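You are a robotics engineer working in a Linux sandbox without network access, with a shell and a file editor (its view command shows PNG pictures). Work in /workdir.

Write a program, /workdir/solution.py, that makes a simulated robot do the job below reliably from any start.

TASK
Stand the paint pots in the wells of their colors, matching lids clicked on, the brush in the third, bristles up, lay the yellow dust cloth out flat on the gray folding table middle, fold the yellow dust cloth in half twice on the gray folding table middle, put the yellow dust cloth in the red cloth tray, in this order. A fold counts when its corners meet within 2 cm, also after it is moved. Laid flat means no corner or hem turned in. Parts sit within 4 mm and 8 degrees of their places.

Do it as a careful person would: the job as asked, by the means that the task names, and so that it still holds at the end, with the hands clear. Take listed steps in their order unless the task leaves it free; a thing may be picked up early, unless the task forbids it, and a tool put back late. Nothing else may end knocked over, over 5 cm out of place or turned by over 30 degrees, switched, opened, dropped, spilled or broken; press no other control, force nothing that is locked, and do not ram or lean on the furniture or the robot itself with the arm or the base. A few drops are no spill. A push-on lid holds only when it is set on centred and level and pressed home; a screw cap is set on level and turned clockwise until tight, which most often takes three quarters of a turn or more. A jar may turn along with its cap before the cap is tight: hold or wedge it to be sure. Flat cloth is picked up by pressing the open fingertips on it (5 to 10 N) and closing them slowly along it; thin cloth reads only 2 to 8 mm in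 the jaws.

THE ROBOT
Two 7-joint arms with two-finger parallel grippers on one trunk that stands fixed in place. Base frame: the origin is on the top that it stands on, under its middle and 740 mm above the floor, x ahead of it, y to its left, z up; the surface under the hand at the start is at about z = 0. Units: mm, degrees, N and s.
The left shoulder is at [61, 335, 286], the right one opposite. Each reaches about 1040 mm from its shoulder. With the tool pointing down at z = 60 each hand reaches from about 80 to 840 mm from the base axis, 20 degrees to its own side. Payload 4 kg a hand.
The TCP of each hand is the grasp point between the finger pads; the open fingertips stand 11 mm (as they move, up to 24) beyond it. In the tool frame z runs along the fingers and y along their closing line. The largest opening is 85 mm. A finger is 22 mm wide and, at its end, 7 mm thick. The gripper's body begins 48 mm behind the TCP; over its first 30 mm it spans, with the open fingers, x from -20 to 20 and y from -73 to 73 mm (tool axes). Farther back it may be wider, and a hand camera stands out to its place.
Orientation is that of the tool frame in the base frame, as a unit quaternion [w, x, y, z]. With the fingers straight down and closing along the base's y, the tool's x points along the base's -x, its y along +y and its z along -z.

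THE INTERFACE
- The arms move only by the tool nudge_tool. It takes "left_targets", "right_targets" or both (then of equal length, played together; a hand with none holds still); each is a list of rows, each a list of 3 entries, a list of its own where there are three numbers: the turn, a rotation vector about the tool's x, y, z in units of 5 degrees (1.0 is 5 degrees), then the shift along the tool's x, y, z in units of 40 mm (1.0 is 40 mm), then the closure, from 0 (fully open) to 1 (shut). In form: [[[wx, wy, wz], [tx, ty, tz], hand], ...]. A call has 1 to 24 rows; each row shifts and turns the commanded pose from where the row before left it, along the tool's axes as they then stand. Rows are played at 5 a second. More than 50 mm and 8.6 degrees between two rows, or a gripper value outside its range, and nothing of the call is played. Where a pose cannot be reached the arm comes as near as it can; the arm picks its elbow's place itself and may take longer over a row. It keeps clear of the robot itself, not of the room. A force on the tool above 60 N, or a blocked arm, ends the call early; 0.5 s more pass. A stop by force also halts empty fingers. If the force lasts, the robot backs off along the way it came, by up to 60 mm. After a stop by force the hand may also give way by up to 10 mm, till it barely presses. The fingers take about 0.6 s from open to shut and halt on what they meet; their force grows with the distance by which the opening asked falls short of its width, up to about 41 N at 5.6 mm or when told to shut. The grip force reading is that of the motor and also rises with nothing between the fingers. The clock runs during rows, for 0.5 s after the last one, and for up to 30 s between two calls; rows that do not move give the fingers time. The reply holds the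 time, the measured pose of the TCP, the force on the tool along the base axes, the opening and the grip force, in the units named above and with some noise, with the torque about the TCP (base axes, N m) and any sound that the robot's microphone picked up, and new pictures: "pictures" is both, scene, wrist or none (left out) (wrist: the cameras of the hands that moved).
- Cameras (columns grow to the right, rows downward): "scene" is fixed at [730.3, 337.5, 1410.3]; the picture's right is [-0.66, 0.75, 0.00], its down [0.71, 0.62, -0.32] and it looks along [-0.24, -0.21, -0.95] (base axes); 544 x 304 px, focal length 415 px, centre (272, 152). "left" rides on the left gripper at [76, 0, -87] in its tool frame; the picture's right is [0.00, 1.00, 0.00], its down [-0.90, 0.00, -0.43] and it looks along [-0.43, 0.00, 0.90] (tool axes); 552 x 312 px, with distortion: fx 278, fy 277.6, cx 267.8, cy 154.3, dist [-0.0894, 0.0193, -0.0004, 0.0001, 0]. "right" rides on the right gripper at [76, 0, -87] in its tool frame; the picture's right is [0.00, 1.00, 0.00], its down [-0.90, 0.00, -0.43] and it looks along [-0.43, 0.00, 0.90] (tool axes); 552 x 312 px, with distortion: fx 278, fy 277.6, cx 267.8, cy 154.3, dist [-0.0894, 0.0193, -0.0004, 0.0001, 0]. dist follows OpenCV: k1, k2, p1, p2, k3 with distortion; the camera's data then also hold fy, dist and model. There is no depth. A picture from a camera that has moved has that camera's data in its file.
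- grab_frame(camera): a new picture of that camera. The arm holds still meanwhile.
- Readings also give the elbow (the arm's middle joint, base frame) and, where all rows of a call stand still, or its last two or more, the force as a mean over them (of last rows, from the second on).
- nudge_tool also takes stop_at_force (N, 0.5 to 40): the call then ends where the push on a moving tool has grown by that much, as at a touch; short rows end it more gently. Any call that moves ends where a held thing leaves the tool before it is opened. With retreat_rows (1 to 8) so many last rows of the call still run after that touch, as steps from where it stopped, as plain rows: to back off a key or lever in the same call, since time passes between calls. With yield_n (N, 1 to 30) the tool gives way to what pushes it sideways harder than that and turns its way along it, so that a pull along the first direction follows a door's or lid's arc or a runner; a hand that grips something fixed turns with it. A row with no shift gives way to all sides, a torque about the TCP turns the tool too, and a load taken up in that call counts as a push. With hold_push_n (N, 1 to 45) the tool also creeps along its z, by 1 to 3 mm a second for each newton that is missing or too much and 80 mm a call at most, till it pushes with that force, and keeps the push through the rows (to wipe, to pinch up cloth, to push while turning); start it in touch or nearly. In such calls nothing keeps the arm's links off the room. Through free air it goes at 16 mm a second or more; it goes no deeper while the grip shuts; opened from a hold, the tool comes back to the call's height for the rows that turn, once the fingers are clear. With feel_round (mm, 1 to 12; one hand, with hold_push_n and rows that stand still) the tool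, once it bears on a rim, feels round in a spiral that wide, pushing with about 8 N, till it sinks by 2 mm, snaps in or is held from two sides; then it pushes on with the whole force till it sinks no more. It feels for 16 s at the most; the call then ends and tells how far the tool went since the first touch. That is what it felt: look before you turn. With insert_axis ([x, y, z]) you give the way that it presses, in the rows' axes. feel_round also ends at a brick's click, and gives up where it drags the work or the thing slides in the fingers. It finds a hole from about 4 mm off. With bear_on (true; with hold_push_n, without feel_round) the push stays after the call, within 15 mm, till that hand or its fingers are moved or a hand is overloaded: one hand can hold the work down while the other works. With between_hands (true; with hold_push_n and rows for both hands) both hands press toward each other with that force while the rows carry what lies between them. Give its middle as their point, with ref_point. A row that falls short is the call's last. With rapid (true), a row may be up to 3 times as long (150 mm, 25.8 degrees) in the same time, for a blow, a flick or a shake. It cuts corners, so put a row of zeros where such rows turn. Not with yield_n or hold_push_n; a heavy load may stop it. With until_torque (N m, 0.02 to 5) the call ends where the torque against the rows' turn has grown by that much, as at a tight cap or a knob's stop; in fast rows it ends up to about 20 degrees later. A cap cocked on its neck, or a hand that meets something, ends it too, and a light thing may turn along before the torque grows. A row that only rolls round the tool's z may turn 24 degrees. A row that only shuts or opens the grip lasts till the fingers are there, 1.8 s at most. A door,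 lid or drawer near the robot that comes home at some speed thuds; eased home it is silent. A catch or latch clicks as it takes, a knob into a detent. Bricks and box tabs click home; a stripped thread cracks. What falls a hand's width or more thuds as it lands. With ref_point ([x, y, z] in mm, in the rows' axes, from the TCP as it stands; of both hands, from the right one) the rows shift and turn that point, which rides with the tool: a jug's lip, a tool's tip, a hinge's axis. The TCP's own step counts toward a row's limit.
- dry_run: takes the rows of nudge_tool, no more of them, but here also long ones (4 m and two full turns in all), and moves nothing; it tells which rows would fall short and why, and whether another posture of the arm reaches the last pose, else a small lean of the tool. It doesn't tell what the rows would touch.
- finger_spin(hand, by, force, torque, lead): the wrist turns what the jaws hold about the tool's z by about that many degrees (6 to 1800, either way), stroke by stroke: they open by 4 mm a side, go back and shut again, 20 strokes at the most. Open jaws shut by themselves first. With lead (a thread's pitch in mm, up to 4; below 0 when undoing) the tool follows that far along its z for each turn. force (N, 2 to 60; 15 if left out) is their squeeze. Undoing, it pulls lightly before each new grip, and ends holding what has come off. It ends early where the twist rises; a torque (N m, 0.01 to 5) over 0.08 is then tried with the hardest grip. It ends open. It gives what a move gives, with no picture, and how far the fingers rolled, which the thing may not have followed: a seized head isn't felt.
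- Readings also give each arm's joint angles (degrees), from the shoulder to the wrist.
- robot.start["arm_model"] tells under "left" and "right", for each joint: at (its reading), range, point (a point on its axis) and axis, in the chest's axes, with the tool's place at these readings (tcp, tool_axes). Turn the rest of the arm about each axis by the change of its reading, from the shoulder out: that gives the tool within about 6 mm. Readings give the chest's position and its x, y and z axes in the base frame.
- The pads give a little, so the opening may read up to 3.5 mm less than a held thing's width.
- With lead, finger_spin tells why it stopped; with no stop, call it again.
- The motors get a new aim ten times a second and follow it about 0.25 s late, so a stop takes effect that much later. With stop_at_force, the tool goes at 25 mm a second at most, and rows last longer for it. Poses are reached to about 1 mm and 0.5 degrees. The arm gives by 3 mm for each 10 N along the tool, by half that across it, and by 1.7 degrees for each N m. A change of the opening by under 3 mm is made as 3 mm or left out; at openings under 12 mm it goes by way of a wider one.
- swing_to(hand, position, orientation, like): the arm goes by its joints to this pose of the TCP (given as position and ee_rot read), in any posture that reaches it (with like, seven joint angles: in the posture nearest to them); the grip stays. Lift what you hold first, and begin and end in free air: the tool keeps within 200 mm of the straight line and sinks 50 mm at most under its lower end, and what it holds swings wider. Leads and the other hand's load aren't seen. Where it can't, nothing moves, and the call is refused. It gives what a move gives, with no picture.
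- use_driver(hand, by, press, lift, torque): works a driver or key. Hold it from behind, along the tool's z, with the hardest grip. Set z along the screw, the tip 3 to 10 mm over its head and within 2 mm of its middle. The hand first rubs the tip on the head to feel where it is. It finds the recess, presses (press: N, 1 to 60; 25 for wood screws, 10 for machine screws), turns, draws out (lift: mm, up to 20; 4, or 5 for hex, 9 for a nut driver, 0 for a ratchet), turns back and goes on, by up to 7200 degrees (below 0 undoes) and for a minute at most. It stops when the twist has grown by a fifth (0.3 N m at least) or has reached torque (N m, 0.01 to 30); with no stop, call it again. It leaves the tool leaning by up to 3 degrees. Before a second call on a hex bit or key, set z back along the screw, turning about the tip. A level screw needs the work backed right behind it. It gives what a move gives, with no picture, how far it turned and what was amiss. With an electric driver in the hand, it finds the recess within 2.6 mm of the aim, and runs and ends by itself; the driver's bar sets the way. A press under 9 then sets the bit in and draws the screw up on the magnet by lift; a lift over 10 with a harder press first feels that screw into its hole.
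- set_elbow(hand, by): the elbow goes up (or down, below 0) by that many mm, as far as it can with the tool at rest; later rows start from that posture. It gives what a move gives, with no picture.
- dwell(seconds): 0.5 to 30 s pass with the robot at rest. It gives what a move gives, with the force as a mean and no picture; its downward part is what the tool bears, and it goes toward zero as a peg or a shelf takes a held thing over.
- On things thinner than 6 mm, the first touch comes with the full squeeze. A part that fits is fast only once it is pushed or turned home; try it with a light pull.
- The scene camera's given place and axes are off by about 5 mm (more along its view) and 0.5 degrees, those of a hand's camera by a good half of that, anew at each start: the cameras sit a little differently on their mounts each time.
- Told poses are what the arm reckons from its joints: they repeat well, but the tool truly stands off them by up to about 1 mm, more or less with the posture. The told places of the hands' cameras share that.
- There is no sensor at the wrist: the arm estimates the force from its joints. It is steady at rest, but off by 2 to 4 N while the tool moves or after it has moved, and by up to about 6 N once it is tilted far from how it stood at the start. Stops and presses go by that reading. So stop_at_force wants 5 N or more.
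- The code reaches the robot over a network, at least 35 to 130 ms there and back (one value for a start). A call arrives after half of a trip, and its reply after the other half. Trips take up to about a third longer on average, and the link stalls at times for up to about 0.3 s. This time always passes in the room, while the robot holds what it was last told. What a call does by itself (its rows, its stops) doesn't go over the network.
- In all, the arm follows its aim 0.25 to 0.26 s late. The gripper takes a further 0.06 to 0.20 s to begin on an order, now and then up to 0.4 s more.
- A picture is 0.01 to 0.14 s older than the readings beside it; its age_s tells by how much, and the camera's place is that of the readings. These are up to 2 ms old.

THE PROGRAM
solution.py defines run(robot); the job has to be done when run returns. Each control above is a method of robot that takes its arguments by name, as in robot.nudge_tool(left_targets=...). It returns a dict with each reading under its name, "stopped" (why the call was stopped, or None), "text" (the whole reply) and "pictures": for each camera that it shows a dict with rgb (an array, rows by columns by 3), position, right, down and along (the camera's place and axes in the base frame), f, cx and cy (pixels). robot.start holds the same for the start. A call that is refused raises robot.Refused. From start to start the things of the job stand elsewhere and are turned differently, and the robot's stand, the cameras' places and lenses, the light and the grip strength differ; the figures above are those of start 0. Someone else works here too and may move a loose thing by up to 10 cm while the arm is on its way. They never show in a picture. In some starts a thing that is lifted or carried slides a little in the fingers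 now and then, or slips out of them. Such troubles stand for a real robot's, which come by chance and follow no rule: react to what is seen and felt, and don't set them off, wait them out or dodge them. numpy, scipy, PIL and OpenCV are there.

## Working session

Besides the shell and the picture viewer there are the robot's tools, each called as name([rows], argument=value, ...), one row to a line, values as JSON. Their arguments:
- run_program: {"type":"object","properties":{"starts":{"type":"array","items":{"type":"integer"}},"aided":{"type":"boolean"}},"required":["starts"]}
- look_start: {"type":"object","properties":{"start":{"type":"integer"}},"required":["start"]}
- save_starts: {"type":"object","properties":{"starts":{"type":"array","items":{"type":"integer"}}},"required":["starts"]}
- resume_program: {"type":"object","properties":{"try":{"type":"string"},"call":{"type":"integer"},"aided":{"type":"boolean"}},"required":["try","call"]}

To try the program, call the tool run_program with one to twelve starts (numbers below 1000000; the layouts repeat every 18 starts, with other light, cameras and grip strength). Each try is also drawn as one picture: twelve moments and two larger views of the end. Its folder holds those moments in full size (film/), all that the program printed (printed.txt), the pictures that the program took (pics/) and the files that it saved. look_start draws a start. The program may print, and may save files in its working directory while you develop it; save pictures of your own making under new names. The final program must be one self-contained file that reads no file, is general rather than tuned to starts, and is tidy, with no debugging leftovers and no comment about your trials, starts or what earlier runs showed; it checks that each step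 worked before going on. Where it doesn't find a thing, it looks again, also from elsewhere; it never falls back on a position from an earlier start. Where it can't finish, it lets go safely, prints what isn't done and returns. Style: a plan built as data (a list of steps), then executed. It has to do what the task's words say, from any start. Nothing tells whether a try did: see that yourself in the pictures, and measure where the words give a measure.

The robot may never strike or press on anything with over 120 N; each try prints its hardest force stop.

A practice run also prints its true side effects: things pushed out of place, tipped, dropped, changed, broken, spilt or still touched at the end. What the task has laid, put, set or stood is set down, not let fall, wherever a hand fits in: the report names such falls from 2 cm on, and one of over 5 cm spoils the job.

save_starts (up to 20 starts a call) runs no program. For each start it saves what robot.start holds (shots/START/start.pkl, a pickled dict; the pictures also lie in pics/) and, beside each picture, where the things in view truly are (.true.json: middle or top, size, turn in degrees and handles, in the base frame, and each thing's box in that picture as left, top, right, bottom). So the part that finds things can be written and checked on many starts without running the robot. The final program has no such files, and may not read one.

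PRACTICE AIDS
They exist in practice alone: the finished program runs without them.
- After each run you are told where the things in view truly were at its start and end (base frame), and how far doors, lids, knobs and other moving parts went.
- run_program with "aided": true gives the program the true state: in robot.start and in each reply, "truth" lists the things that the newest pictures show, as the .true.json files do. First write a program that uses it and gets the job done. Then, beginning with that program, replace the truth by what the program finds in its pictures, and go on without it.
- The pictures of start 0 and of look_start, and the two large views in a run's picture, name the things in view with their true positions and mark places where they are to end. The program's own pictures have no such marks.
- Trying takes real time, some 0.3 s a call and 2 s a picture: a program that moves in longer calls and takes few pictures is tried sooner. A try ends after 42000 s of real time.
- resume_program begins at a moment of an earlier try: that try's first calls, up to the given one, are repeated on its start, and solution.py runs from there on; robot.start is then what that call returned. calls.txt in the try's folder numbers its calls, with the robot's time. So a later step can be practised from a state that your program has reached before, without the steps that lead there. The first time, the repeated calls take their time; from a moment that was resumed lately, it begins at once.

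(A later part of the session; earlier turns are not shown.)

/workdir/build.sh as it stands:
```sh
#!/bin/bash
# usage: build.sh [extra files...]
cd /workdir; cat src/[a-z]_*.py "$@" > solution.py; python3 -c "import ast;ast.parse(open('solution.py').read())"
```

```bash
cd /workdir && cat > src/x13.py <<'EOF'
LIST = []
CAP = 1200
def vary(V):
    pass
EOF
./build.sh && python3 t_fake.py 0 9 11 && ./build.sh src/dev.py src/x13.py src/dev2.py && cat /tmp/t_dev.py && python3 /tmp/t_dev.py 3; mkdir -p old/src_030 && cp src/*.py old/src_030/; cat src/dev.py; cat ev3.sh
```

```text
0  [200 100] 236 s | 2c s243 2@25 3@34: 9 at [230 100] c-45 o0.03 8s | fold: 4 at [240  70] c-15 o0.00 8s | fold: 2 at [220  70] c45 o0.00 4s | tray:1
9  [150  50] 236 s | 2c s243 2@32 3@33: 21 at [250  20] c-90 o0.14 11s | fold: 7 at [230  80] c-15 o0.00 7s | fold: 2 at [210 -10] c60 o0.00 3s | tray:2
11  [250 150] 242 s | 2c s243 2@33 3@35: 11 at [250 150] c-30 o0.01 10s | fold: 5 at [270 120] c-15 o0.00 6s | fold: 3 at [270 120] c45 o0.00 4s | tray:1
import sys,os
sys.path.insert(0,'/workdir')
src=open('/workdir/t_fake.py').read().replace("src=open('solution.py').read()","src=open('solution.py').read()").replace("b=Body(r);","os.chdir('/tmp/fk'); b=Body(M['spied'](r));").replace("sc.shoot=V","sc.shoot=lambda:(b.robot.grab_frame('left'),V())[1]")
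os.makedirs('/tmp/fk',exist_ok=True)
exec(src)
3  [250  50] 281 s | 2c s191 0@57 1@38: 12 at [230 -40] c60 o0.15 8s | 2c s243: 15 at [250  20] c-90 o0.00 7s | fold: 6 at [270  20] c-30 o0.00 7s | fold: 3 at [250  50] c60 o0.00 3s | tray:1

# ---------------------------------------------------------------- DEV
import pickle, time, os, sys, traceback
np.set_printoptions(precision=1, suppress=True, linewidth=200)
_play, _swing = Body.play, Body.swing
START = int(os.getcwd().split('start')[-1].split('_')[0]) if 'start' in os.getcwd().split('/')[-1] else -1
def log(*a):
    with open('log.txt', 'a') as f: _print(*a, file=f)
_print = print
def print(*a):
    log('PRINT', *a); _print(*a)
def _state(self, h, want):
    log('    ', h.side[0], ' '.join(f'{v:.1f}' for v in h.pose), '| err', ' '.join(f'{v:.1f}' for v in (h.pose - want)[:4]), '| F', ' '.join(f'{v:.1f}' for v in h.force), '| T', ' '.join(f'{v:.2f}' for v in np.array(self.reply[h.side + '_ft_torque']) @ axes_of(h.pose)), '| q', *np.degrees(h.joints).round().astype(int))
def _text(self):
    extra = [l for l in self.reply['text'].split('\n') if not l.startswith(('left', 'right', 'chest', 'clock', 'stopped', 'stops so'))]
    if extra: log('     TEXT', extra)
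def _who(n=2):
    f, names = sys._getframe(n), []
    while f and len(names) < 3: names.append(f.f_code.co_name); f = f.f_back
    return '<'.join(names)
def _logged(self, path, **o):
    t = time.time(); want = dict(zip(path.hands, path.ends()))
    r = _play(self, path, **o)
    log(f"[{self.reply['clock']:.1f}] {_who()} rows {len(path.rows[path.hands[0]])-1} real {time.time()-t:.0f} {o or ''} {(r or '')[:110]}")
    for h in path.hands: _state(self, h, want[h])
    _text(self)
    return r
def _swung(self, hand, goal):
    t = time.time(); r = _swing(self, hand, goal)
    log(f"[{self.reply['clock']:.1f}] SWING real {time.time()-t:.0f} {r or ''}"); _state(self, hand, goal); _text(self)
    return r
_arrived = Body.arrived
def _elbowed(self, goals):
    q = {h: h.joints.copy() for h in goals}; t = self.reply['clock']; r = _arrived(self, goals)
    if t != self.reply['clock'] or not r: log(f"[{self.reply['clock']:.1f}] ELBOW", '' if r else 'ASTRAY', *[f'{h.side} {np.degrees(q[h]).round()} -> {np.degrees(h.joints).round()}' for h in goals])
    return r
Body.play, Body.swing, Body.arrived = _logged, _swung, _elbowed
SHOTS = []
class Spy:
    """keeps every picture with the truth beside it"""
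    def __init__(self, robot): self.r = robot; self.scene = None; self.tag = ''
    def __getattr__(self, n): return getattr(self.r, n)
    def grab_frame(self, camera):
        r = self.r.grab_frame(camera=camera); T = {t['name']: t for t in r.get('truth', [])}; sc = self.scene
        sh = dict(n=len(SHOTS), tag=self.tag or _who(3), camera=camera, pic=r['pictures'][camera], truth=T, opening={h.side: h.opening for h in sc.body.hands}, poses={h.side: h.pose.copy() for h in sc.body.hands},
                  mount=sc.mount.copy(), gray=sc.gray, pose=sc.hand.pose.copy(), clock=sc.body.reply['clock'])
        SHOTS.append(dict(truth=T, tag=sh['tag'])); self.tag = ''
        with open('shots.pk', 'ab') as f: pickle.dump(sh, f)
        c = T.get('yellow dust cloth')
        log('SHOT', sh['n'], sh['tag'], *(('CLOTH', np.array(c['own_corners']).astype(int).tolist(), 'open', c['lies_open'], 'top', c['top_z']) if c else ()))
        return r
def spied(robot):
    spy = Spy(robot); init = Scene.__init__
    def __init__(self, body): init(self, body); spy.scene = self
    Scene.__init__ = __init__
    return spy
def last(name):
    return next((s['truth'][name] for s in SHOTS[::-1] if name in s['truth']), None)
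#!/bin/bash
run=$1; shift
for s in "$@"; do echo "== $s L$((s%18))"; grep -E "^(EV|PRINT|CRASH)" runs/${run}_start$s/log.txt | sed 's/^EV //' | grep -vE "^[0-9]+ (glide|pat|drag) |^stow" | awk '/ pinch /{sub(/ \|.*/,"")} /change_span/{printf "   %s %s", $4, $6; getline; } {print}' | sed -E 's/ open [0-9.]+ top/ t/; s/ cost / $/; s/ span / s/; s/ z \[[-0-9,]*\]//; s/ 0[123]:[0-9]{3}//g; s/ [12][23]:[0-9]{3}//g; s/ +\|/|/; s/ +$//' | cut -c1-150; done
```

run_program(starts=[123,124,125,126,128,129,130,131,135,136,137,139], aided=true)

```text
start 123: the program ran to its end; ended at 1209 s after 566 calls; force stops 0; side effects: none; picture: runs/030_start123/film.png
truly, at the start (base frame, mm): cream paint pot middle [265.0, 386.0, 25.0], turned -178.0 degrees; green paint pot middle [432.0, 110.0, 25.0], turned 92.0 degrees; stubby touch-up brush middle [453.0, 203.0, 46.0], turned -151.0 degrees; cream pot lid middle [550.0, 287.0, 7.0], turned 173.0 degrees; green pot lid middle [470.0, 501.0, 7.0], turned -127.0 degrees; yellow dust cloth middle [174.0, 125.0, 24.0], its own corners [[189.0, 202.0, 1.0], [76.0, 198.0, 15.0], [125.0, 39.0, 14.0], [312.0, 70.0, 1.0]], 29% lying open; red cloth tray inside top [489.0, -58.0, 4.0], turned -167.0 degrees; red cloth tray middle [489.0, -58.0, 15.0], turned -167.0 degrees; pot holder middle [600.0, 184.0, 11.0], turned 180.0 degrees
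truly, at the end (base frame, mm): stubby touch-up brush middle [535.0, 176.0, 51.0], turned -147.0 degrees; cream pot lid middle [660.0, 176.0, 54.0], turned 148.0 degrees; green pot lid middle [597.0, 175.0, 54.0], turned -135.0 degrees; yellow dust cloth middle [213.0, 122.0, 2.0], its own corners [[192.0, 340.0, 3.0], [20.0, 145.0, 1.0], [231.0, -95.0, 2.0], [429.0, 100.0, 3.0]], 100% lying open; gray folding table middle top [200.0, 150.0, 0.0], turned 180.0 degrees; red cloth tray inside top [489.0, -59.0, 4.0], turned -167.0 degrees; shop rag middle [473.0, -502.0, 143.0], its own corners [[370.0, -435.0, 143.0], [376.0, -573.0, 143.0], [573.0, -565.0, 143.0], [567.0, -428.0, 145.0]], 100% lying open; red cloth tray middle [489.0, -59.0, 15.0], turned -167.0 degrees; glue gun trigger middle [267.0, -594.0, 162.0], slid to -0.0 (shut 0.0, open 12.0); hot glue gun middle [284.0, -624.0, 162.0], turned 90.0 degrees; glue gun cord middle [414.0, -704.0, 161.0]
truly, parts that move: glue gun trigger slides from 0 (shut) to 12 (open) mm: -0 at the start, -0 to -0 on the way, -0 at the end
fold the cloth in half again: both layers of the cloth could not be taken
CAP

start 124: the program ran to its end; ended at 1203 s after 629 calls; force stops 0; side effects: none; picture: runs/030_start124/film.png
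truly, at the start (base frame, mm): cream paint pot middle [508.0, 444.0, 25.0], turned -137.0 degrees; green paint pot middle [653.0, 361.0, 25.0], turned -140.0 degrees; stubby touch-up brush middle [448.0, 133.0, 46.0], turned -179.0 degrees; cream pot lid middle [628.0, 248.0, 7.0], turned -55.0 degrees; green pot lid middle [431.0, 301.0, 7.0], turned -27.0 degrees; yellow dust cloth middle [199.0, 114.0, 21.0], its own corners [[241.0, 184.0, 1.0], [92.0, 144.0, 1.0], [144.0, 35.0, 2.0], [263.0, 131.0, 10.0]], 30% lying open; gray folding table middle top [200.0, 100.0, 0.0], turned -180.0 degrees; red cloth tray inside top [479.0, -101.0, 4.0], turned 164.0 degrees; red cloth tray middle [479.0, -101.0, 15.0], turned 164.0 degrees; pot holder middle [600.0, 134.0, 11.0], turned -180.0 degrees
truly, at the end (base frame, mm): green paint pot middle [595.0, 126.0, 30.0], turned -143.0 degrees; stubby touch-up brush middle [536.0, 126.0, 51.0], turned 179.0 degrees; green pot lid middle [595.0, 126.0, 54.0], turned -21.0 degrees; yellow dust cloth middle [253.0, 2.0, 8.0], its own corners [[388.0, 111.0, 1.0], [182.0, 55.0, 1.0], [122.0, -114.0, 1.0], [171.0, 56.0, 3.0]], 44% lying open; gray folding table middle top [200.0, 100.0, 0.0], turned -180.0 degrees; red cloth tray inside top [490.0, -108.0, 4.0], turned 165.0 degrees; red cloth tray middle [490.0, -108.0, 15.0], turned 165.0 degrees; pot holder middle [600.0, 134.0, 11.0], turned 180.0 degrees
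ALL DONE at 817.3
CAP

start 125: the program ran to its end; ended at 1201 s after 644 calls; force stops 0; side effects: touch cloth is still touched; picture: runs/030_start125/film.png
truly, at the start (base frame, mm): cream paint pot middle [489.0, 180.0, 25.0], turned -178.0 degrees; green paint pot middle [454.0, 442.0, 25.0], turned 85.0 degrees; stubby touch-up brush middle [502.0, 97.0, 46.0], turned 153.0 degrees; cream pot lid middle [602.0, 351.0, 7.0], turned 41.0 degrees; green pot lid middle [513.0, 289.0, 7.0], turned 9.0 degrees; yellow dust cloth middle [216.0, 63.0, 19.0], its own corners [[274.0, 103.0, 1.0], [154.0, 156.0, 1.0], [104.0, 18.0, 3.0], [307.0, -66.0, 1.0]], 34% lying open; gray folding table middle top [250.0, 100.0, 0.0], turned 180.0 degrees; red cloth tray inside top [537.0, -74.0, 4.0], turned 155.0 degrees; red cloth tray middle [537.0, -74.0, 15.0], turned 155.0 degrees; pot holder middle [650.0, 134.0, 11.0], turned 180.0 degrees
truly, at the end (base frame, mm): stubby touch-up brush middle [587.0, 127.0, 51.0], turned 152.0 degrees; cream pot lid middle [713.0, 125.0, 54.0], turned 39.0 degrees; green pot lid middle [647.0, 127.0, 54.0], turned 14.0 degrees; yellow dust cloth middle [246.0, 96.0, 2.0], its own corners [[289.0, -59.0, 1.0], [93.0, 136.0, 1.0], [93.0, 136.0, 3.0], [287.0, -57.0, 3.0]], 52% lying open; gray folding table middle top [250.0, 100.0, 0.0], turned 180.0 degrees; red cloth tray inside top [537.0, -74.0, 4.0], turned 155.0 degrees; red cloth tray middle [537.0, -74.0, 15.0], turned 155.0 degrees; pot holder middle [651.0, 134.0, 11.0], turned 180.0 degrees
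fold the cloth in half again: both layers of the cloth could not be taken
press the crease: the first fold is not true
fold the cloth in half again: both layers of the cloth could not be taken
CAP

start 126: the program ran to its end; ended at 1201 s after 604 calls; force stops 0; side effects: touch cloth is still touched; picture: runs/030_start126/film.png
truly, at the start (base frame, mm): cream paint pot middle [584.0, 293.0, 25.0], turned 178.0 degrees; green paint pot middle [469.0, 229.0, 25.0], turned 10.0 degrees; stubby touch-up brush middle [456.0, 111.0, 46.0], turned -176.0 degrees; cream pot lid middle [551.0, 454.0, 7.0], turned -146.0 degrees; green pot lid middle [432.0, 329.0, 7.0], turned -97.0 degrees; yellow dust cloth middle [228.0, 26.0, 18.0], its own corners [[260.0, 78.0, 1.0], [122.0, 89.0, 7.0], [182.0, -81.0, 1.0], [369.0, -51.0, 1.0]], 33% lying open; gray folding table middle top [200.0, 100.0, 0.0], turned -180.0 degrees; red cloth tray inside top [512.0, -107.0, 4.0], turned -164.0 degrees; red cloth tray middle [512.0, -107.0, 15.0], turned -164.0 degrees; pot holder middle [600.0, 134.0, 11.0], turned -180.0 degrees
truly, at the end (base frame, mm): cream pot lid middle [663.0, 125.0, 54.0], turned -145.0 degrees; green pot lid middle [595.0, 125.0, 54.0], turned -97.0 degrees; yellow dust cloth middle [232.0, 72.0, 2.0], its own corners [[122.0, -42.0, 1.0], [194.0, 226.0, 1.0], [193.0, 224.0, 3.0], [122.0, -33.0, 3.0]], 52% lying open; gray folding table middle top [200.0, 100.0, 0.0], turned -180.0 degrees; red cloth tray inside top [512.0, -107.0, 4.0], turned -164.0 degrees; red cloth tray middle [512.0, -107.0, 15.0], turned -164.0 degrees; shop rag middle [474.0, -552.0, 143.0], its own corners [[371.0, -485.0, 143.0], [377.0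, -623.0, 143.0], [573.0, -615.0, 143.0], [567.0, -478.0, 145.0]], 100% lying open; pot holder middle [601.0, 134.0, 11.0], turned 180.0 degrees; glue gun trigger middle [267.0, -644.0, 162.0], slid to -0.0 (shut 0.0, open 12.0); hot glue gun middle [284.0, -674.0, 162.0], turned 90.0 degrees
truly, parts that move: glue gun trigger slides from 0 (shut) to 12 (open) mm: -0 at the start, -0 to -0 on the way, -0 at the end
fold the cloth in half: the first fold is not true
lay the cloth out flat: the way is barred: stopped in row 1 (left hand): the arm was blocked (forearm on the robot's body); the commanded pose is now the measured one
CAP

start 128: the program ran to its end; ended at 1201 s after 634 calls; force stops 0; side effects: none; picture: runs/030_start128/film.png
truly, at the start (base frame, mm): cream paint pot middle [397.0, 222.0, 25.0], turned -90.0 degrees; green paint pot middle [470.0, 255.0, 25.0], turned -31.0 degrees; stubby touch-up brush middle [395.0, 141.0, 46.0], turned -159.0 degrees; cream pot lid middle [440.0, 340.0, 7.0], turned 50.0 degrees; green pot lid middle [337.0, 314.0, 7.0], turned 76.0 degrees; yellow dust cloth middle [203.0, 98.0, 17.0], its own corners [[250.0, 155.0, 1.0], [116.0, 188.0, 1.0], [115.0, 32.0, 1.0], [340.0, 14.0, 15.0]], 36% lying open; gray folding table middle top [150.0, 100.0, 0.0], turned -180.0 degrees; red cloth tray inside top [497.0, -89.0, 4.0], turned -153.0 degrees; red cloth tray middle [497.0, -89.0, 15.0], turned -153.0 degrees; pot holder middle [550.0, 134.0, 11.0], turned -180.0 degrees
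truly, at the end (base frame, mm): stubby touch-up brush middle [485.0, 126.0, 51.0], turned -158.0 degrees; cream pot lid middle [612.0, 126.0, 55.0], turned 46.0 degrees; green pot lid middle [545.0, 127.0, 54.0], turned 81.0 degrees; yellow dust cloth middle [226.0, 80.0, 2.0], its own corners [[235.0, 296.0, 1.0], [38.0, 128.0, 1.0], [202.0, -106.0, 1.0], [435.0, 29.0, 10.0]], 96% lying open; gray folding table middle top [150.0, 100.0, 0.0], turned -180.0 degrees; red cloth tray inside top [497.0, -89.0, 4.0], turned -153.0 degrees; shop rag middle [424.0, -552.0, 143.0], its own corners [[321.0, -485.0, 143.0], [327.0, -623.0, 143.0], [523.0, -615.0, 143.0], [517.0, -478.0, 145.0]], 100% lying open; red cloth tray middle [497.0, -89.0, 15.0], turned -153.0 degrees; glue gun trigger middle [217.0, -644.0, 162.0], slid to -0.0 (shut 0.0, open 12.0); hot glue gun middle [234.0, -674.0, 162.0], turned 90.0 degrees; glue gun cord middle [364.0, -754.0, 161.0]; glue gun plug middle [480.0, -790.0, 190.0], turned -90.0 degrees
truly, parts that move: glue gun trigger slides from 0 (shut) to 12 (open) mm: -0 at the start, -0 to -0 on the way, -0 at the end
fold the cloth in half again: both layers of the cloth could not be taken
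CAP

start 129: the program ran to its end; ended at 1203 s after 637 calls; force stops 0; side effects: touch cloth is still touched; picture: runs/030_start129/film.png
truly, at the start (base frame, mm): cream paint pot middle [507.0, 161.0, 25.0], turned -177.0 degrees; green paint pot middle [485.0, 370.0, 25.0], turned 168.0 degrees; stubby touch-up brush middle [471.0, 43.0, 46.0], turned 165.0 degrees; cream pot lid middle [535.0, 293.0, 7.0], turned 157.0 degrees; green pot lid middle [651.0, 368.0, 7.0], turned 125.0 degrees; yellow dust cloth middle [299.0, -15.0, 22.0], its own corners [[340.0, 35.0, 1.0], [207.0, 53.0, 1.0], [223.0, -98.0, 2.0], [419.0, -72.0, 36.0]], 32% lying open; red cloth tray inside top [528.0, -96.0, 4.0], turned 177.0 degrees; red cloth tray middle [528.0, -96.0, 15.0], turned 177.0 degrees; pot holder middle [650.0, 84.0, 11.0], turned 180.0 degrees
truly, at the end (base frame, mm): cream paint pot middle [711.0, 76.0, 30.0], turned 174.0 degrees; green paint pot middle [647.0, 76.0, 30.0], turned 168.0 degrees; stubby touch-up brush middle [586.0, 76.0, 51.0], turned 170.0 degrees; cream pot lid middle [711.0, 76.0, 54.0], turned 162.0 degrees; green pot lid middle [647.0, 76.0, 54.0], turned 122.0 degrees; yellow dust cloth middle [271.0, 64.0, 6.0], its own corners [[412.0, 226.0, 1.0], [136.0, 228.0, 2.0], [127.0, -68.0, 23.0], [378.0, -42.0, 46.0]], 89% lying open; red cloth tray inside top [528.0, -96.0, 4.0], turned 177.0 degrees; red cloth tray middle [528.0, -96.0, 15.0], turned 177.0 degrees; pot holder middle [651.0, 84.0, 11.0], turned 180.0 degrees; folded orange t-shirt middle [-236.0, 38.0, 29.0], turned -179.0 degrees; folded orange t-shirt middle [-243.0, 20.0, 9.0], turned 179.0 degrees
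lay the cloth out flat: the cloth does not come to lie flat
CAP

start 130: the program ran to its end; ended at 1200 s after 651 calls; force stops 0; side effects: touch cloth is still touched; picture: runs/030_start130/film.png
truly, at the start (base frame, mm): cream paint pot middle [623.0, 383.0, 25.0], turned 22.0 degrees; green paint pot middle [291.0, 362.0, 25.0], turned -105.0 degrees; stubby touch-up brush middle [427.0, 136.0, 46.0], turned 159.0 degrees; cream pot lid middle [462.0, 297.0, 7.0], turned -90.0 degrees; green pot lid middle [458.0, 447.0, 7.0], turned 153.0 degrees; yellow dust cloth middle [247.0, 175.0, 22.0], its own corners [[306.0, 220.0, 1.0], [190.0, 243.0, 1.0], [138.0, 98.0, 2.0], [353.0, 108.0, 1.0]], 31% lying open; gray folding table middle top [200.0, 150.0, 0.0], turned 180.0 degrees; red cloth tray inside top [605.0, 20.0, 4.0], turned 180.0 degrees; red cloth tray middle [605.0, 20.0, 15.0], turned 180.0 degrees; pot holder middle [600.0, 184.0, 11.0], turned 180.0 degrees
truly, at the end (base frame, mm): stubby touch-up brush middle [535.0, 175.0, 51.0], turned 163.0 degrees; cream pot lid middle [663.0, 174.0, 54.0], turned -85.0 degrees; green pot lid middle [597.0, 174.0, 54.0], turned 151.0 degrees; yellow dust cloth middle [269.0, 143.0, 3.0], its own corners [[221.0, 287.0, 3.0], [175.0, 18.0, 7.0], [170.0, 24.0, 1.0], [221.0, 289.0, 1.0]], 49% lying open; gray folding table middle top [200.0, 150.0, 0.0], turned 180.0 degrees; red cloth tray inside top [605.0, 20.0, 4.0], turned 180.0 degrees; pot holder middle [601.0, 184.0, 11.0], turned -180.0 degrees; red cloth tray middle [605.0, 20.0, 15.0], turned 180.0 degrees
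brush: the brush slipped from the fingers
press the crease: the first fold is not true
CAP

start 131: the program ran to its end; ended at 1201 s after 649 calls; force stops 0; side effects: touch cloth is still touched; picture: runs/030_start131/film.png
truly, at the start (base frame, mm): cream paint pot middle [645.0, 364.0, 25.0], turned 3.0 degrees; green paint pot middle [636.0, 174.0, 25.0], turned -71.0 degrees; stubby touch-up brush middle [504.0, 130.0, 46.0], turned -176.0 degrees; cream pot lid middle [628.0, 258.0, 7.0], turned -178.0 degrees; green pot lid middle [415.0, 322.0, 7.0], turned 129.0 degrees; yellow dust cloth middle [239.0, -48.0, 25.0], its own corners [[271.0, 24.0, 1.0], [135.0, -8.0, 1.0], [191.0, -119.0, 2.0], [361.0, -88.0, 1.0]], 26% lying open; gray folding table middle top [250.0, 50.0, 0.0], turned 180.0 degrees; red cloth tray inside top [621.0, -118.0, 4.0], turned -156.0 degrees; red cloth tray middle [621.0, -118.0, 15.0], turned -156.0 degrees; pot holder middle [650.0, 84.0, 11.0], turned 180.0 degrees
truly, at the end (base frame, mm): green paint pot middle [647.0, 75.0, 30.0], turned -40.0 degrees; stubby touch-up brush middle [586.0, 74.0, 51.0], turned 179.0 degrees; cream pot lid middle [711.0, 74.0, 54.0], turned 175.0 degrees; green pot lid middle [647.0, 75.0, 54.0], turned 127.0 degrees; yellow dust cloth middle [255.0, -39.0, 204.0], its own corners [[139.0, 41.0, 316.0], [359.0, -130.0, 313.0], [362.0, -126.0, 40.0], [163.0, 18.0, 69.0]], 7% lying open; gray folding table middle top [250.0, 50.0, 0.0], turned 180.0 degrees; red cloth tray inside top [621.0, -118.0, 4.0], turned -156.0 degrees; red cloth tray middle [621.0, -118.0, 15.0], turned -156.0 degrees
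truly, parts that move: glue gun trigger slides from 0 (shut) to 12 (open) mm: -0 at the start, -0 to -0 on the way, -0 at the end
fold the cloth in half again: the second fold is not true
lay the cloth out flat: the cloth is held too short to be laid out
CAP

start 135: the program ran to its end; ended at 1208 s after 654 calls; force stops 0; side effects: none; picture: runs/030_start135/film.png
truly, at the start (base frame, mm): cream paint pot middle [346.0, 300.0, 25.0], turned 18.0 degrees; green paint pot middle [488.0, 218.0, 25.0], turned -117.0 degrees; stubby touch-up brush middle [405.0, 117.0, 46.0], turned -158.0 degrees; cream pot lid middle [540.0, 323.0, 7.0], turned -16.0 degrees; green pot lid middle [618.0, 198.0, 7.0], turned -72.0 degrees; yellow dust cloth middle [197.0, 23.0, 20.0], its own corners [[252.0, 67.0, 1.0], [127.0, 72.0, 1.0], [93.0, -15.0, 1.0], [295.0, -97.0, 1.0]], 32% lying open; gray folding table middle top [150.0, 50.0, 0.0], turned -180.0 degrees; red cloth tray inside top [550.0, -118.0, 4.0], turned 177.0 degrees; red cloth tray middle [550.0, -118.0, 15.0], turned 177.0 degrees; pot holder middle [550.0, 84.0, 11.0], turned -180.0 degrees
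truly, at the end (base frame, mm): stubby touch-up brush middle [485.0, 76.0, 51.0], turned -156.0 degrees; cream pot lid middle [611.0, 77.0, 54.0], turned -15.0 degrees; yellow dust cloth middle [276.0, 24.0, 2.0], its own corners [[457.0, 146.0, 1.0], [191.0, 223.0, 1.0], [97.0, -98.0, 1.0], [360.0, -177.0, 1.0]], 100% lying open; gray folding table middle top [150.0, 50.0, 0.0], turned -180.0 degrees; red cloth tray inside top [550.0, -118.0, 4.0], turned 177.0 degrees; pot holder middle [551.0, 84.0, 11.0], turned -180.0 degrees; red cloth tray middle [550.0, -118.0, 15.0], turned 177.0 degrees
press the crease: the first fold is not true
fold the cloth in half again: both layers of the cloth could not be taken
CAP

start 136: the program ran to its end; ended at 1201 s after 644 calls; force stops 0; side effects: touch cloth is still touched; picture: runs/030_start136/film.png
truly, at the start (base frame, mm): cream paint pot middle [742.0, 256.0, 25.0], turned 121.0 degrees; green paint pot middle [640.0, 369.0, 25.0], turned 179.0 degrees; stubby touch-up brush middle [531.0, 38.0, 46.0], turned 158.0 degrees; cream pot lid middle [381.0, 368.0, 7.0], turned -70.0 degrees; green pot lid middle [498.0, 163.0, 7.0], turned -157.0 degrees; yellow dust cloth middle [259.0, 56.0, 22.0], its own corners [[262.0, 132.0, 1.0], [138.0, 107.0, 14.0], [199.0, -33.0, 1.0], [410.0, 22.0, 1.0]], 32% lying open; gray folding table middle top [250.0, 100.0, 0.0], turned 180.0 degrees; red cloth tray inside top [580.0, -134.0, 4.0], turned -176.0 degrees; red cloth tray middle [580.0, -134.0, 15.0], turned -176.0 degrees; pot holder middle [650.0, 134.0, 11.0], turned 180.0 degrees
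truly, at the end (base frame, mm): stubby touch-up brush middle [586.0, 124.0, 51.0], turned 160.0 degrees; cream pot lid middle [713.0, 126.0, 54.0], turned -77.0 degrees; green pot lid middle [645.0, 125.0, 54.0], turned -151.0 degrees; yellow dust cloth middle [274.0, 114.0, 3.0], its own corners [[274.0, 325.0, 1.0], [84.0, 140.0, 20.0], [255.0, -77.0, 0.0], [429.0, 110.0, 0.0]], 85% lying open; gray folding table middle top [250.0, 100.0, 0.0], turned 180.0 degrees; red cloth tray inside top [580.0, -134.0, 4.0], turned -176.0 degrees; pot holder middle [651.0, 134.0, 11.0], turned -180.0 degrees; red cloth tray middle [580.0, -134.0, 15.0], turned -176.0 degrees
truly, parts that move: glue gun trigger slides from 0 (shut) to 12 (open) mm: -0 at the start, -0 to -0 on the way, -0 at the end
fold the cloth in half again: the second fold is not true
fold the cloth in half again: both layers of the cloth could not be taken
press the crease: the first fold is not true
CAP

start 137: the program ran to its end; ended at 1201 s after 640 calls; force stops 0; side effects: touch cloth is still touched; picture: runs/030_start137/film.png
truly, at the start (base frame, mm): cream paint pot middle [648.0, 468.0, 25.0], turned 75.0 degrees; green paint pot middle [521.0, 474.0, 25.0], turned -144.0 degrees; stubby touch-up brush middle [526.0, 271.0, 46.0], turned -156.0 degrees; cream pot lid middle [650.0, 353.0, 7.0], turned -156.0 degrees; green pot lid middle [435.0, 459.0, 7.0], turned -165.0 degrees; yellow dust cloth middle [290.0, 200.0, 21.0], its own corners [[340.0, 246.0, 1.0], [241.0, 299.0, 1.0], [182.0, 134.0, 1.0], [395.0, 114.0, 1.0]], 33% lying open; gray folding table middle top [250.0, 150.0, 0.0], turned 180.0 degrees; red cloth tray inside top [530.0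, -6.0, 4.0], turned 164.0 degrees; red cloth tray middle [530.0, -6.0, 15.0], turned 164.0 degrees; pot holder middle [650.0, 184.0, 11.0], turned 180.0 degrees
truly, at the end (base frame, mm): stubby touch-up brush middle [587.0, 175.0, 51.0], turned -163.0 degrees; cream pot lid middle [712.0, 174.0, 54.0], turned -154.0 degrees; green pot lid middle [647.0, 176.0, 54.0], turned -169.0 degrees; yellow dust cloth middle [257.0, 47.0, 3.0], its own corners [[392.0, 171.0, 4.0], [113.0, 174.0, 1.0], [123.0, -113.0, 2.0], [396.0, -106.0, 8.0]], 87% lying open; gray folding table middle top [250.0, 150.0, 0.0], turned 180.0 degrees; red cloth tray inside top [532.0, -6.0, 4.0], turned 164.0 degrees; red cloth tray middle [532.0, -6.0, 15.0], turned 164.0 degrees; pot holder middle [651.0, 184.0, 11.0], turned 180.0 degrees; folded orange t-shirt middle [-236.0, 138.0, 29.0], turned -179.0 degrees; folded orange t-shirt middle [-243.0, 120.0, 9.0], turned 179.0 degrees
fold the cloth in half again: the second fold is not true
fold the cloth in half again: both layers of the cloth could not be taken
CAP

start 139: the program ran to its end; ended at 1202 s after 646 calls; force stops 0; side effects: none; picture: runs/030_start139/film.png
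truly, at the start (base frame, mm): cream paint pot middle [728.0, 247.0, 25.0], turned 1.0 degrees; green paint pot middle [496.0, 302.0, 25.0], turned 179.0 degrees; stubby touch-up brush middle [500.0, 67.0, 46.0], turned -161.0 degrees; cream pot lid middle [622.0, 193.0, 7.0], turned 5.0 degrees; green pot lid middle [481.0, 141.0, 7.0], turned 95.0 degrees; yellow dust cloth middle [178.0, 42.0, 18.0], its own corners [[233.0, 102.0, 1.0], [106.0, 147.0, 1.0], [87.0, -17.0, 2.0], [304.0, -47.0, 1.0]], 35% lying open; gray folding table middle top [250.0, 50.0, 0.0], turned 180.0 degrees; red cloth tray inside top [561.0, -166.0, 4.0], turned 172.0 degrees; pot holder middle [650.0, 84.0, 11.0], turned 180.0 degrees; red cloth tray middle [561.0, -166.0, 15.0], turned 172.0 degrees
truly, at the end (base frame, mm): stubby touch-up brush middle [586.0, 76.0, 51.0], turned -160.0 degrees; cream pot lid middle [711.0, 76.0, 54.0], turned 4.0 degrees; green pot lid middle [645.0, 75.0, 54.0], turned 119.0 degrees; yellow dust cloth middle [227.0, 31.0, 2.0], its own corners [[189.0, -183.0, 1.0], [430.0, -46.0, 1.0], [259.0, 244.0, 9.0], [55.0, 102.0, 1.0]], 100% lying open; gray folding table middle top [250.0, 50.0, 0.0], turned 180.0 degrees; red cloth tray inside top [561.0, -166.0, 4.0], turned 172.0 degrees; folded orange t-shirt middle [-236.0, 38.0, 29.0], turned -179.0 degrees; folded orange t-shirt middle [-243.0, 20.0, 9.0], turned 179.0 degrees
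truly, parts that move: glue gun trigger slides from 0 (shut) to 12 (open) mm: -0 at the start, -0 to -0 on the way, -0 at the end; glue gun switch turns from -25 (shut) to 25 (open) degrees: -25 at the start, -25 to -25 on the way, -25 at the end
fold the cloth in half again: the second fold is not true
CAP
```

```bash
cd /workdir && ./ev3.sh 030 123 124 125 126 128 129
```

```text
== 123 L15
168 see [227,149,235,110] w52.6 c28.0| n33 t 73
187 pinch [2.2 2.9] rl o40 2@34 3@33 s243 $16 at [210 120] c-45
   251 8238 see [292,240,282,274] w18.9 c23.2| n38 t 31
280 pinch [2.5 4. ] rl o40 2@34 3@34 s216 $18 at [310 210] c-15
   240 24315 see [306,256,272,280] w17.7 c7.9| n42 t 25
347 pinch [2.5 3.2] lr o40 0@35 1@33 s243 $35 at [310 270] c165
   257 14381 see [333,273,315,270] w6.1 c4.4| n46 t 14
398 pinch [2.9 2.9] rl o40 2@32 3@36 s243 $17 at [290 210] c-15
   265 22434 see [334,277,330,270] w2.3 c5.4| n50 t 7
434 smooth_corners
457 pinch F1 [2.9 2.9] rl o46  s244 $7 at [280 180] c-15
457 wings [[[139,139],[145,145]],[[145,145],[141,143]]]| n52 t 42
   244 0476 see [277,171,274,165] w1.4 c2.4| n54 t 13 03:8 12:4
516 see [277,167,275,165] w1.2 c2.1| n55 t 7 03:8 12:4
540 pinch F2 [4.3 6.5] rl o85  s134 $4 at [240  90] c45
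540 wings [[[93,97],[103,103]],[[98,99],[101,101]]]| n57 t 52 03:5 12:4
547 put_back
PRINT fold the cloth in half again: both layers of the cloth could not be taken
579 see [268,164,259,166] w3.1 c6.6| n59 t 15 03:4 12:4
605 pinch [4.3] r o36 2@135 s0 $1 at [260 150] c75
636 see [126,140,203,134] w16.8 c22.9| n62 t 63 12:19 23:51 13:50
681 pinch [4.  2.9] lr o40 0@32 1@41 s204 $26 at [270 120] c30
   204 0728 see [235,178,227,264] w70.3 c115.7| n66 t 31 12:38
left the tool rise_to<pinch<g
773 pinch [0.  2.9] lr o40 1@16 3@35 s243 $35 at [310 270] c165
779 put_back
790 see [212,191,236,249] w68.3 c99.0| n69 t 29 12:39
832 pinch [4.  2.9] lr o40 1@34 3@34 s225 $30 at [270 120] c-150
   245 20884 see [120,291,314,221] w21.7 c27.0| n74 t 31 12:62
902 pinch [2.5 2.9] rl o40 3@35 0@33 s243 $15 at [210 120] c-45
   267 24938 see [297,250,302,272] w24.2 c26.7| n78 t 32
983 pinch [3.2 2.5] rl o40 3@38 0@35 s288 $17 at [250 150] c-30
   308 201027 see [334,229,325,274] w6.6 c18.4| n84 t 20
1069 pinch [2.5 2.5] rl o40 2@33 3@33 s243 $17 at [210 120] c-45
   251 81111 see [332,276,331,271] w1.9 c12.0| n88 t 8
1111 smooth_corners
1146 pinch [2.9 2.5] rl o40 2@33 3@34 s243 $15 at [210 120] c-45
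   263 201183 see [333,276,334,273] w2.4 c11.9| n92 t 8
1183 smooth_corners
CAP
== 124 L16
171 see [244,182,178,146] w78.4 c63.0| n34 t 63 03:58
193 pinch [2.9 1.7] rl o40 2@35 3@21 s243 $10 at [230 130] c-45
   263 20247 see [327,275,322,272] w5.2 c13.8| n39 t 22
285 pinch [2.9 3.2] lr o40 0@34 1@33 s225 $18 at [270 100] c-105
   226 1322 see [317,274,332,272] w6.9 c20.7| n44 t 21
369 pinch [2.9 2. ] lr o40 2@35 3@8 s225 $26 at [230 -20] c75
   242 17left the tool glide<g<lay
441 see [285,139,268,100] w35.3 c31.2| n49 t 49 12:76 02:79
464 pinch [2.9 2.9] rl o40 0@34 1@67 s191 $20 at [270 100] c30
   212 21505 see [316,235,269,58] w38.1 c17.8| n53 t 47 23:93
529 pinch [2.9 2.3] rl o40 1@31 0@36 s243 $9 at [230 130] c-45
   251 8577 see [332,277,332,267] w3.7 c7.7| n57 t 12
587 smooth_corners
596 see [330,275,333,271] w3.5 c3.9| n58 t 10
619 pinch F1 [2.9 2.3] rl o46  s243 $4 at [240  70] c-15
619 wings [[[137,141],[136,137]],[[144,145],[145,149]]]| n60 t 41
   243 0638 see [276,169,276,170] w1.3 c3.8| n62 t 12 03:2 12:2
676 see [276,166,275,167] w1.1 c4.2| n63 t 11 03:2 12:2
706 pinch F2 [4.1 3.5] rl o85  s134 $2 at [220  70] c45
706 wings [[[96,98],[92,92]],[[98,98],[97,98]]]| n65 t 56 03:3 12:2
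   134 0734 see [168,144,171,133] w3.9 c8.9| n68 t 30 SPREAD 15 T[2, 3] OB,IT,OT-IB [[11,-3],[-4,-1],[-1,-1]]
left the tool drag<g<slide_to_edge
764 see [168,144,168,134] w2.4 c6.2| n71 t 31 SPREAD 13 T[2, 3]
left the tool drag<g<slide_to_edge
780 see [168,145,167,134] w2.6 c5.9| n73 t 30 SPREAD 14 T[2, 3]
817 see [168,131,169,141] w2.6 c6.1| n79 t 32 SPREAD 11 T[2, 3]
817 ALL DONE| n79 t 32 SPREAD 11 T[2, 3]
824 see [167,132,169,140] w2.9 c5.8| n81 t 32 SPREAD 11 T[2, 3]
left the tool rise_to<pinch<g
838 pinch [0.] r o36 2@81 s0 $1 at [260 100] c-105
842 put_back
853 see [168,132,169,140] w2.7 c5.5| n83 t 30 SPREAD 12 T[2, 3]
866 pinch [2.] r o38 2@92 s0 $1 at [260 100] c-105
895 see [232,96,275,121] w26.8 c43.9| n86 t 44 01:71
926 pinch [3.2 4.1] lr o40 3@34 2@78 s191 $26 at [330 190] c-135
   175 -16left the tool glide<g<lay
973 see [234,114,275,76] w24.3 c14.7| n91 t 35 01:67 13:45
998 pinch [3.2 3.2] rl o40 2@85 0@36 s191 $11 at [230 130] c-45
   212 211045 see [225,152,315,201] w69.6 c88.4| n95 t 53 13:83
1067 pinch [3.5 2.3] rl o40 1@80 0@26 s191 $12 at [230 130] c-45
   153 -381111 see [265,173,282,167] w28.7 c33.1| n99 t 39 13:32
1143 pinch [4.1 3.2] rl o40 1@84 0@23 s191 $14 at [230 130] c-45
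   212 211188 see [230,214,405,124] w43.6 c87.7| n104 t 38 13:11
CAP
== 125 L17
162 see [203,155,248,197] w74.3 c77.3| n33 t 69
189 pinch [2.8 2.8] lr o40 2@34 3@34 s243 $12 at [270 130] c-45
   255 12247 see [299,275,281,268] w5.8 c13.3| n37 t 32
275 pinch [2.  2.8] lr o40 0@34 1@34 s243 $13 at [270  10] c60
   252 9314 see [329,275,330,276] w2.5 c4.3| n41 t 8
314 smooth_corners
336 pinch F1 [2.5 2.5] lr o46  s245 $6 at [250 100] c45
336 wings [[[142,143],[144,144]],[[137,139],[136,137]]]| n43 t 41
   245 0356 see [278,171,277,166] w1.8 c3.3| n45 t 12 03:6 12:3
404 see [277,166,276,167] w1.1 c3.3| n46 t 7 03:4 12:4
429 pinch F2 [5.3 3.6] rl o85  s134 $3 at [270  70] c60
429 wings [[[97,98],[96,97]],[[97,98],[103,104]]]| n48 t 55 03:10 12:3
435 put_back
PRINT fold the cloth in half again: both layers of the cloth could not be taken
453 see [269,163,262,165] w8.2 c4.0| n50 t 20 03:7 12:3
471 pinch [2.8 2.5] lr o36 2@36 3@34 s235 $12 at [290  70] c-105
   257 22505 see [269,151,261,140] w13.1 c13.3| n54 t 41 12:10
534 pinch [3.6 2.8] rl o40 2@33 3@34 s243 $9 at [250 100] c-45
   262 19574 see [266,230,276,166] w59.0 c78.7| n59 t 42 12:32
598 pinch [2.8 2.8] rl o40 1@23 3@33 s243 $6 at [250 100] c-45
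   260 17638 see [333,276,332,272] w2.2 c2.4| n64 t 11
638 smooth_corners
663 pinch F1 [2.5 2.8] rl o46  s244 $3 at [270  70] c-15
663 wings [[[138,139],[144,146]],[[143,144],[145,146]]]| n66 t 41
   244 0681 see [281,170,275,170] w2.0 c2.7| n68 t 15 03:3 12:12
718 see [281,167,275,167] w1.7 c2.7| n69 t 11 03:3 12:11
PRINT press the crease: the first fold is not true
728 see [280,166,275,167] w1.9 c2.9| n71 t 11 03:3 12:11
749 pinch [2.5 2.8] lr o36 3@35 1@34 s235 $20 at [250  10] c90
   255 20794 see [330,276,324,273] w3.4 c6.8| n76 t 11
802 smooth_corners
810 see [331,276,323,274] w4.1 c7.3| n78 t 11
829 pinch [2.8 2.8] lr o40 0@35 1@34 s243 $9 at [310  70] c60
   258 15864 see [334,275,331,276] w2.2 c3.1| n83 t 7
864 smooth_corners
886 pinch F1 [2.8 2.5] lr o46  s246 $7 at [250 100] c45
886 wings [[[144,147],[144,145]],[[139,140],[137,138]]]| n85 t 40
   246 0905 see [279,165,277,171] w2.9 c3.8| n87 t 8 03:3 12:4
953 see [278,166,277,168] w1.2 c2.0| n88 t 7 03:5 12:4
978 pinch F2 [4.8 3.9] rl o85  s135 $3 at [270  70] c60
978 wings [[[98,99],[95,96]],[[96,96],[100,101]]]| n90 t 57 03:4 12:3
984 put_back
PRINT fold the cloth in half again: both layers of the cloth could not be taken
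1002 see [261,163,248,167] w12.6 c5.0| n92 t 28 03:3 12:3
1019 pinch [2.5 2.5] lr o36 1@34 3@33 s235 $10 at [290  70] c-105
   257 221058 see [292,277,281,269] w6.5 c11.0| n97 t 33
1079 pinch [2.8 2.8] rl o40 0@35 1@33 s243 $14 at [290  70] c60
   265 221125 see [336,275,332,274] w2.8 c2.9| n102 t 6
1125 smooth_corners
1146 pinch F1 [2.8 2.5] lr o46  s245 $7 at [250 100] c45
1146 wings [[[145,148],[144,146]],[[138,139],[137,138]]]| n104 t 43
   245 01166 see [278,170,275,167] w2.5 c3.1| n106 t 11 03:4 12:2
CAP
== 126 L0
164 see [202,184,213,104] w31.9 c29.8| n33 t 61
188 pinch [2.8 2.8] rl o40 2@26 3@34 s243 $9 at [230 102] c-45
left the tool hang<glide<g
   263 20248 see [368,181,184,168] w28.8 c32.5| n38 t 32 01:79
289 pinch [8. 2.] rl o40 1@23 3@94 s191 $11 at [230 102] c-45
   198 7328 see [321,100,344,211] w11.3 c19.6| n43 t 31 01:61
369 pinch [2.8 3.2] rl o40 1@29 1@111 s191 $8 at [230 102] c-45
   175 -16408 see [283,163,208,191] w34.1 c29.5| n48 t 47
446 pinch [4.4 2.8] rl o40 2@34 3@33 s191 $24 at [270 102] c75
   203 12498 see [269,136,308,163] w25.5 c53.8| n53 t 57 01:84
517 pinch [2.8 0. ] lr o40 3@36 0@36 s243 $22 at [230 102] c-60
522 put_back
530 see [263,132,313,172] w26.1 c52.4| n56 t 39 01:86
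552 pinch [2.8 2.8] lr o40 2@42 3@35 s173 $12 at [250  72] c75
   157 -16587 see [311,245,289,205] w23.0 c16.8| n60 t 39
605 pinch [2.4 2.4] rl o40 0@35 1@27 s243 $10 at [230 102] c-45
   247 4649 see [283,266,291,271] w9.7 c15.0| n64 t 27
677 pinch [2.4 2.8] lr o40 2@36 3@36 s243 $22 at [250  12] c75
   254 11713 see [333,270,331,276] w3.3 c2.0| n69 t 10
713 smooth_corners
736 pinch F1 [2.8 2.4] rl o46  s243 $15 at [220  72] c-15
736 wings [[[144,146],[143,145]],[[142,143],[134,137]]]| n71 t 40
   243 0760 see [285,170,277,164] w2.2 c9.5| n73 t 19 03:13 12:11
PRINT fold the cloth in half: the first fold is not true
771 see [285,169,276,163] w2.5 c10.5| n75 t 19 03:13 12:11
785 pinch [2.] r o36 3@136 s0 $1 at [240 102] c90
815 see [302,104,270,167] w46.0 c28.3| n78 t 47 23:52
849 pinch [1.6 2. ] lr o40 3@59 0@34 s191 $15 at [230  72] c-90
   211 20PRINT lay the cloth out flat: the way is barred: stopped in row 1 (left hand): the arm was blocked (forearm on the robot's body); the command
932 see [271,223,248,237] w35.3 c45.0| n84 t 32
949 pinch [2.8 2.4] rl o40 0@36 1@32 s213 $9 at [230 102] c-45
   224 11986 see [334,275,325,268] w10.1 c15.6| n88 t 14
1012 pinch [2.4 2.4] lr o40 2@33 3@12 s243 $23 at [250  12] c75
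   252 91047 see [327,275,317,270] w3.3 c11.6| n92 t 15
1064 pinch [2.8 2.8] lr o40 0@35 1@34 s243 $13 at [230 102] c-60
   261 181111 see [331,276,333,268] w3.2 c4.3| n97 t 10
1111 smooth_corners
1136 pinch F1 [2.8 2.4] rl o46  s242 $5 at [240  72] c-15
1136 wings [[[141,143],[144,148]],[[143,144],[142,145]]]| n99 t 41
   242 01172 see [277,170,272,168] w4.8 c5.7| n101 t 14 03:9 12:3
CAP
== 128 L2
161 see [297,156,253,217] w84.7 c127.8| n33 t 57
177 pinch [2.4 2.4] rl o40 2@34 3@27 s243 $20 at [210 100] c-45
   255 12left the tool set_down<lay<spread
222 see [333,277,331,266] w2.1 c4.2| n38 t 5
222 smooth_corners
238 pinch [2.4 2.4] rl o40 2@33 3@34 s243 $14 at [230 100] c-60
   263 20282 see [332,277,331,267] w2.9 c4.4| n43 t 6
282 smooth_corners
308 pinch F1 [2.4 3.1] rl o46  s242 $8 at [230  70] c-15
308 wings [[[138,139],[137,139]],[[143,143],[146,147]]]| n45 t 40
   242 0331 see [274,170,276,169] w1.8 c9.9| n47 t 19 03:1 12:4
371 see [273,167,277,166] w1.9 c5.2| n48 t 7 03:2 12:4
393 pinch F2 [4.1 4.3] lr o85  s134 $9 at [230 100] c-120
393 wings [[[105,106],[96,96]],[[95,96],[97,97]]]| n50 t 59 03:2 12:10
400 put_back
PRINT fold the cloth in half again: both layers of the cloth could not be taken
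413 see [261,166,265,165] w3.6 c4.2| n52 t 23 03:6 12:15
438 pinch [4.1] r o36 1@120 s0 $1 at [260 100] c-105
470 see [163,119,189,187] w10.5 c20.7| n55 t 51 03:17 12:33
494 pinch [3.6 6. ] rl o40 2@19 3@94 s191 $18 at [250  40] c60
left the tool hang<glide<g
   211 20551 see [238,97,216,109] w18.8 c13.7| n60 t 62 03:38 12:14
582 pinch [3.1 2.9] lr o40 2@42 3@52 s243 $16 at [230 130] c120
   255 12614 see [268,116,246,134] w19.6 c20.3| n64 t 46 03:24
left the tool rise_to<pinch<g
634 pinch [0.  2.4] rl o40 0@32 1@37 s243 $14 at [230 100] c-60
640 put_back
649 see [273,110,254,148] w21.9 c31.0| n67 t 42 03:30
669 pinch [12.5  2.9] lr o40 2@25 0@51 s243 $20 at [270  70] c30
   255 12711 see [268,158,274,113] w12.5 c16.8| n71 t 34 03:24
732 pinch [2.4 2.4] lr o40 0@34 2@68 s191 $21 at [250  40] c60
   194 3772 see [317,266,336,273] w13.3 c19.5| n75 t 18
796 pinch [2.4 2.4] rl o40 0@36 1@25 s243 $22 at [270  70] c30
   267 24836 see [327,268,335,278] w16.7 c25.1| n79 t 18
882 pinch [2.4 2.4] rl o40 0@33 1@27 s243 $15 at [230 100] c-60
   267 24923 see [337,277,308,267] w13.6 c19.5| n84 t 18
946 pinch [2.4 2.4] lr o40 2@29 3@31 s243 $19 at [270  70] c30
   257 14990 see [332,274,320,274] w7.6 c18.3| n89 t 14
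1001 smooth_corners
1008 see [330,276,327,272] w7.6 c19.3| n91 t 12
1039 pinch [2.4 2.9] rl o40 0@35 1@11 s225 $15 at [230 100] c-60
   241 161075 see [332,271,325,274] w4.6 c11.1| n95 t 13
1075 smooth_corners
1105 pinch [2.4 2.4] lr o40 2@34 3@31 s243 $24 at [270  70] c30
   259 161144 see [334,275,289,277] w8.3 c12.5| n100 t 20
1166 pinch [2.9 2.9] rl o40 2@8 3@33 s243 $14 at [230 100] c-60
   266 23CAP
== 129 L3
172 see [223,163,250,185] w78.3 c84.4| n33 t 71
202 pinch [2.7 3.1] rl o40 0@57 1@37 s191 $12 at [230 -40] c60
   211 20259 see [193,112,245,149] w58.4 c61.2| n38 t 46 02:89
291 pinch [2.4 2.7] rl o40 2@35 3@40 s222 $9 at [230  80] c-45
   242 20346 see [350,300,154,270] w21.4 c21.2| n43 t 29
366 pinch [2.7 2.4] lr o40 0@35 1@34 s243 $11 at [250  20] c90
   258 15410 see [331,267,332,276] w16.8 c27.0| n48 t 14
430 pinch [3.1 2.4] lr o40 0@36 1@35 s243 $11 at [250  20] c90
   263 20469 see [333,270,332,277] w12.7 c25.1| n53 t 20
492 pinch [3.1 3.1] lr o40 0@36 1@34 s243 $11 at [250  20] c90
   267 24535 see [332,268,332,276] w13.1 c25.1| n58 t 21
555 pinch [2.4 2.7] lr o40 0@35 1@35 s243 $11 at [250  20] c90
   263 20595 see [330,269,334,277] w14.2 c26.2| n63 t 21
612 pinch [2.4 3.1] lr o40 0@36 1@34 s243 $11 at [250  20] c90
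   267 24652 see [333,272,320,275] w14.2 c25.8| n68 t 21
675 pinch [2.4 2.7] lr o40 0@37 1@34 s243 $11 at [250  20] c90
   259 16716 see [332,271,330,276] w13.1 c25.4| n73 t 22
741 pinch [2.4 2.7] lr o40 0@35 1@34 s243 $12 at [250  20] c90
   263 20782 see [332,270,335,277] w13.3 c25.2| n78 t 22
812 pinch [2.7 2.4] lr o40 0@35 1@36 s243 $11 at [250  20] c90
   259 16852 see [326,271,331,277] w12.8 c25.1| n83 t 22
872 pinch [2.4 3.1] lr o40 0@36 1@34 s243 $11 at [250  20] c90
   263 20912 see [329,271,331,276] w13.2 c25.2| n88 t 23
934 pinch [3.1 2.7] lr o40 0@35 1@35 s243 $12 at [250  20] c90
   263 20974 see [330,271,331,276] w13.6 c25.3| n93 t 23
998 pinch [2.7 2.4] lr o40 0@35 1@35 s243 $11 at [250  20] c90
   267 24left the tool set_down<lay<spread
1042 see [329,270,332,275] w12.3 c24.6| n98 t 23
1065 pinch [3.1 2.4] lr o40 0@36 1@35 s243 $11 at [250  20] c90
   263 20PRINT lay the cloth out flat: the cloth does not come to lie flat
1108 see [333,270,333,275] w12.8 c24.9| n104 t 23
1128 pinch [2.7 2.4] lr o40 0@36 1@35 s243 $11 at [250  20] c90
   263 201168 see [332,269,333,276] w10.8 c24.4| n109 t 23
1186 pinch [2.4 1.7] lr o40 2@32 3@21 s243 $8 at [270  50] c-90
   258 15CAP
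```

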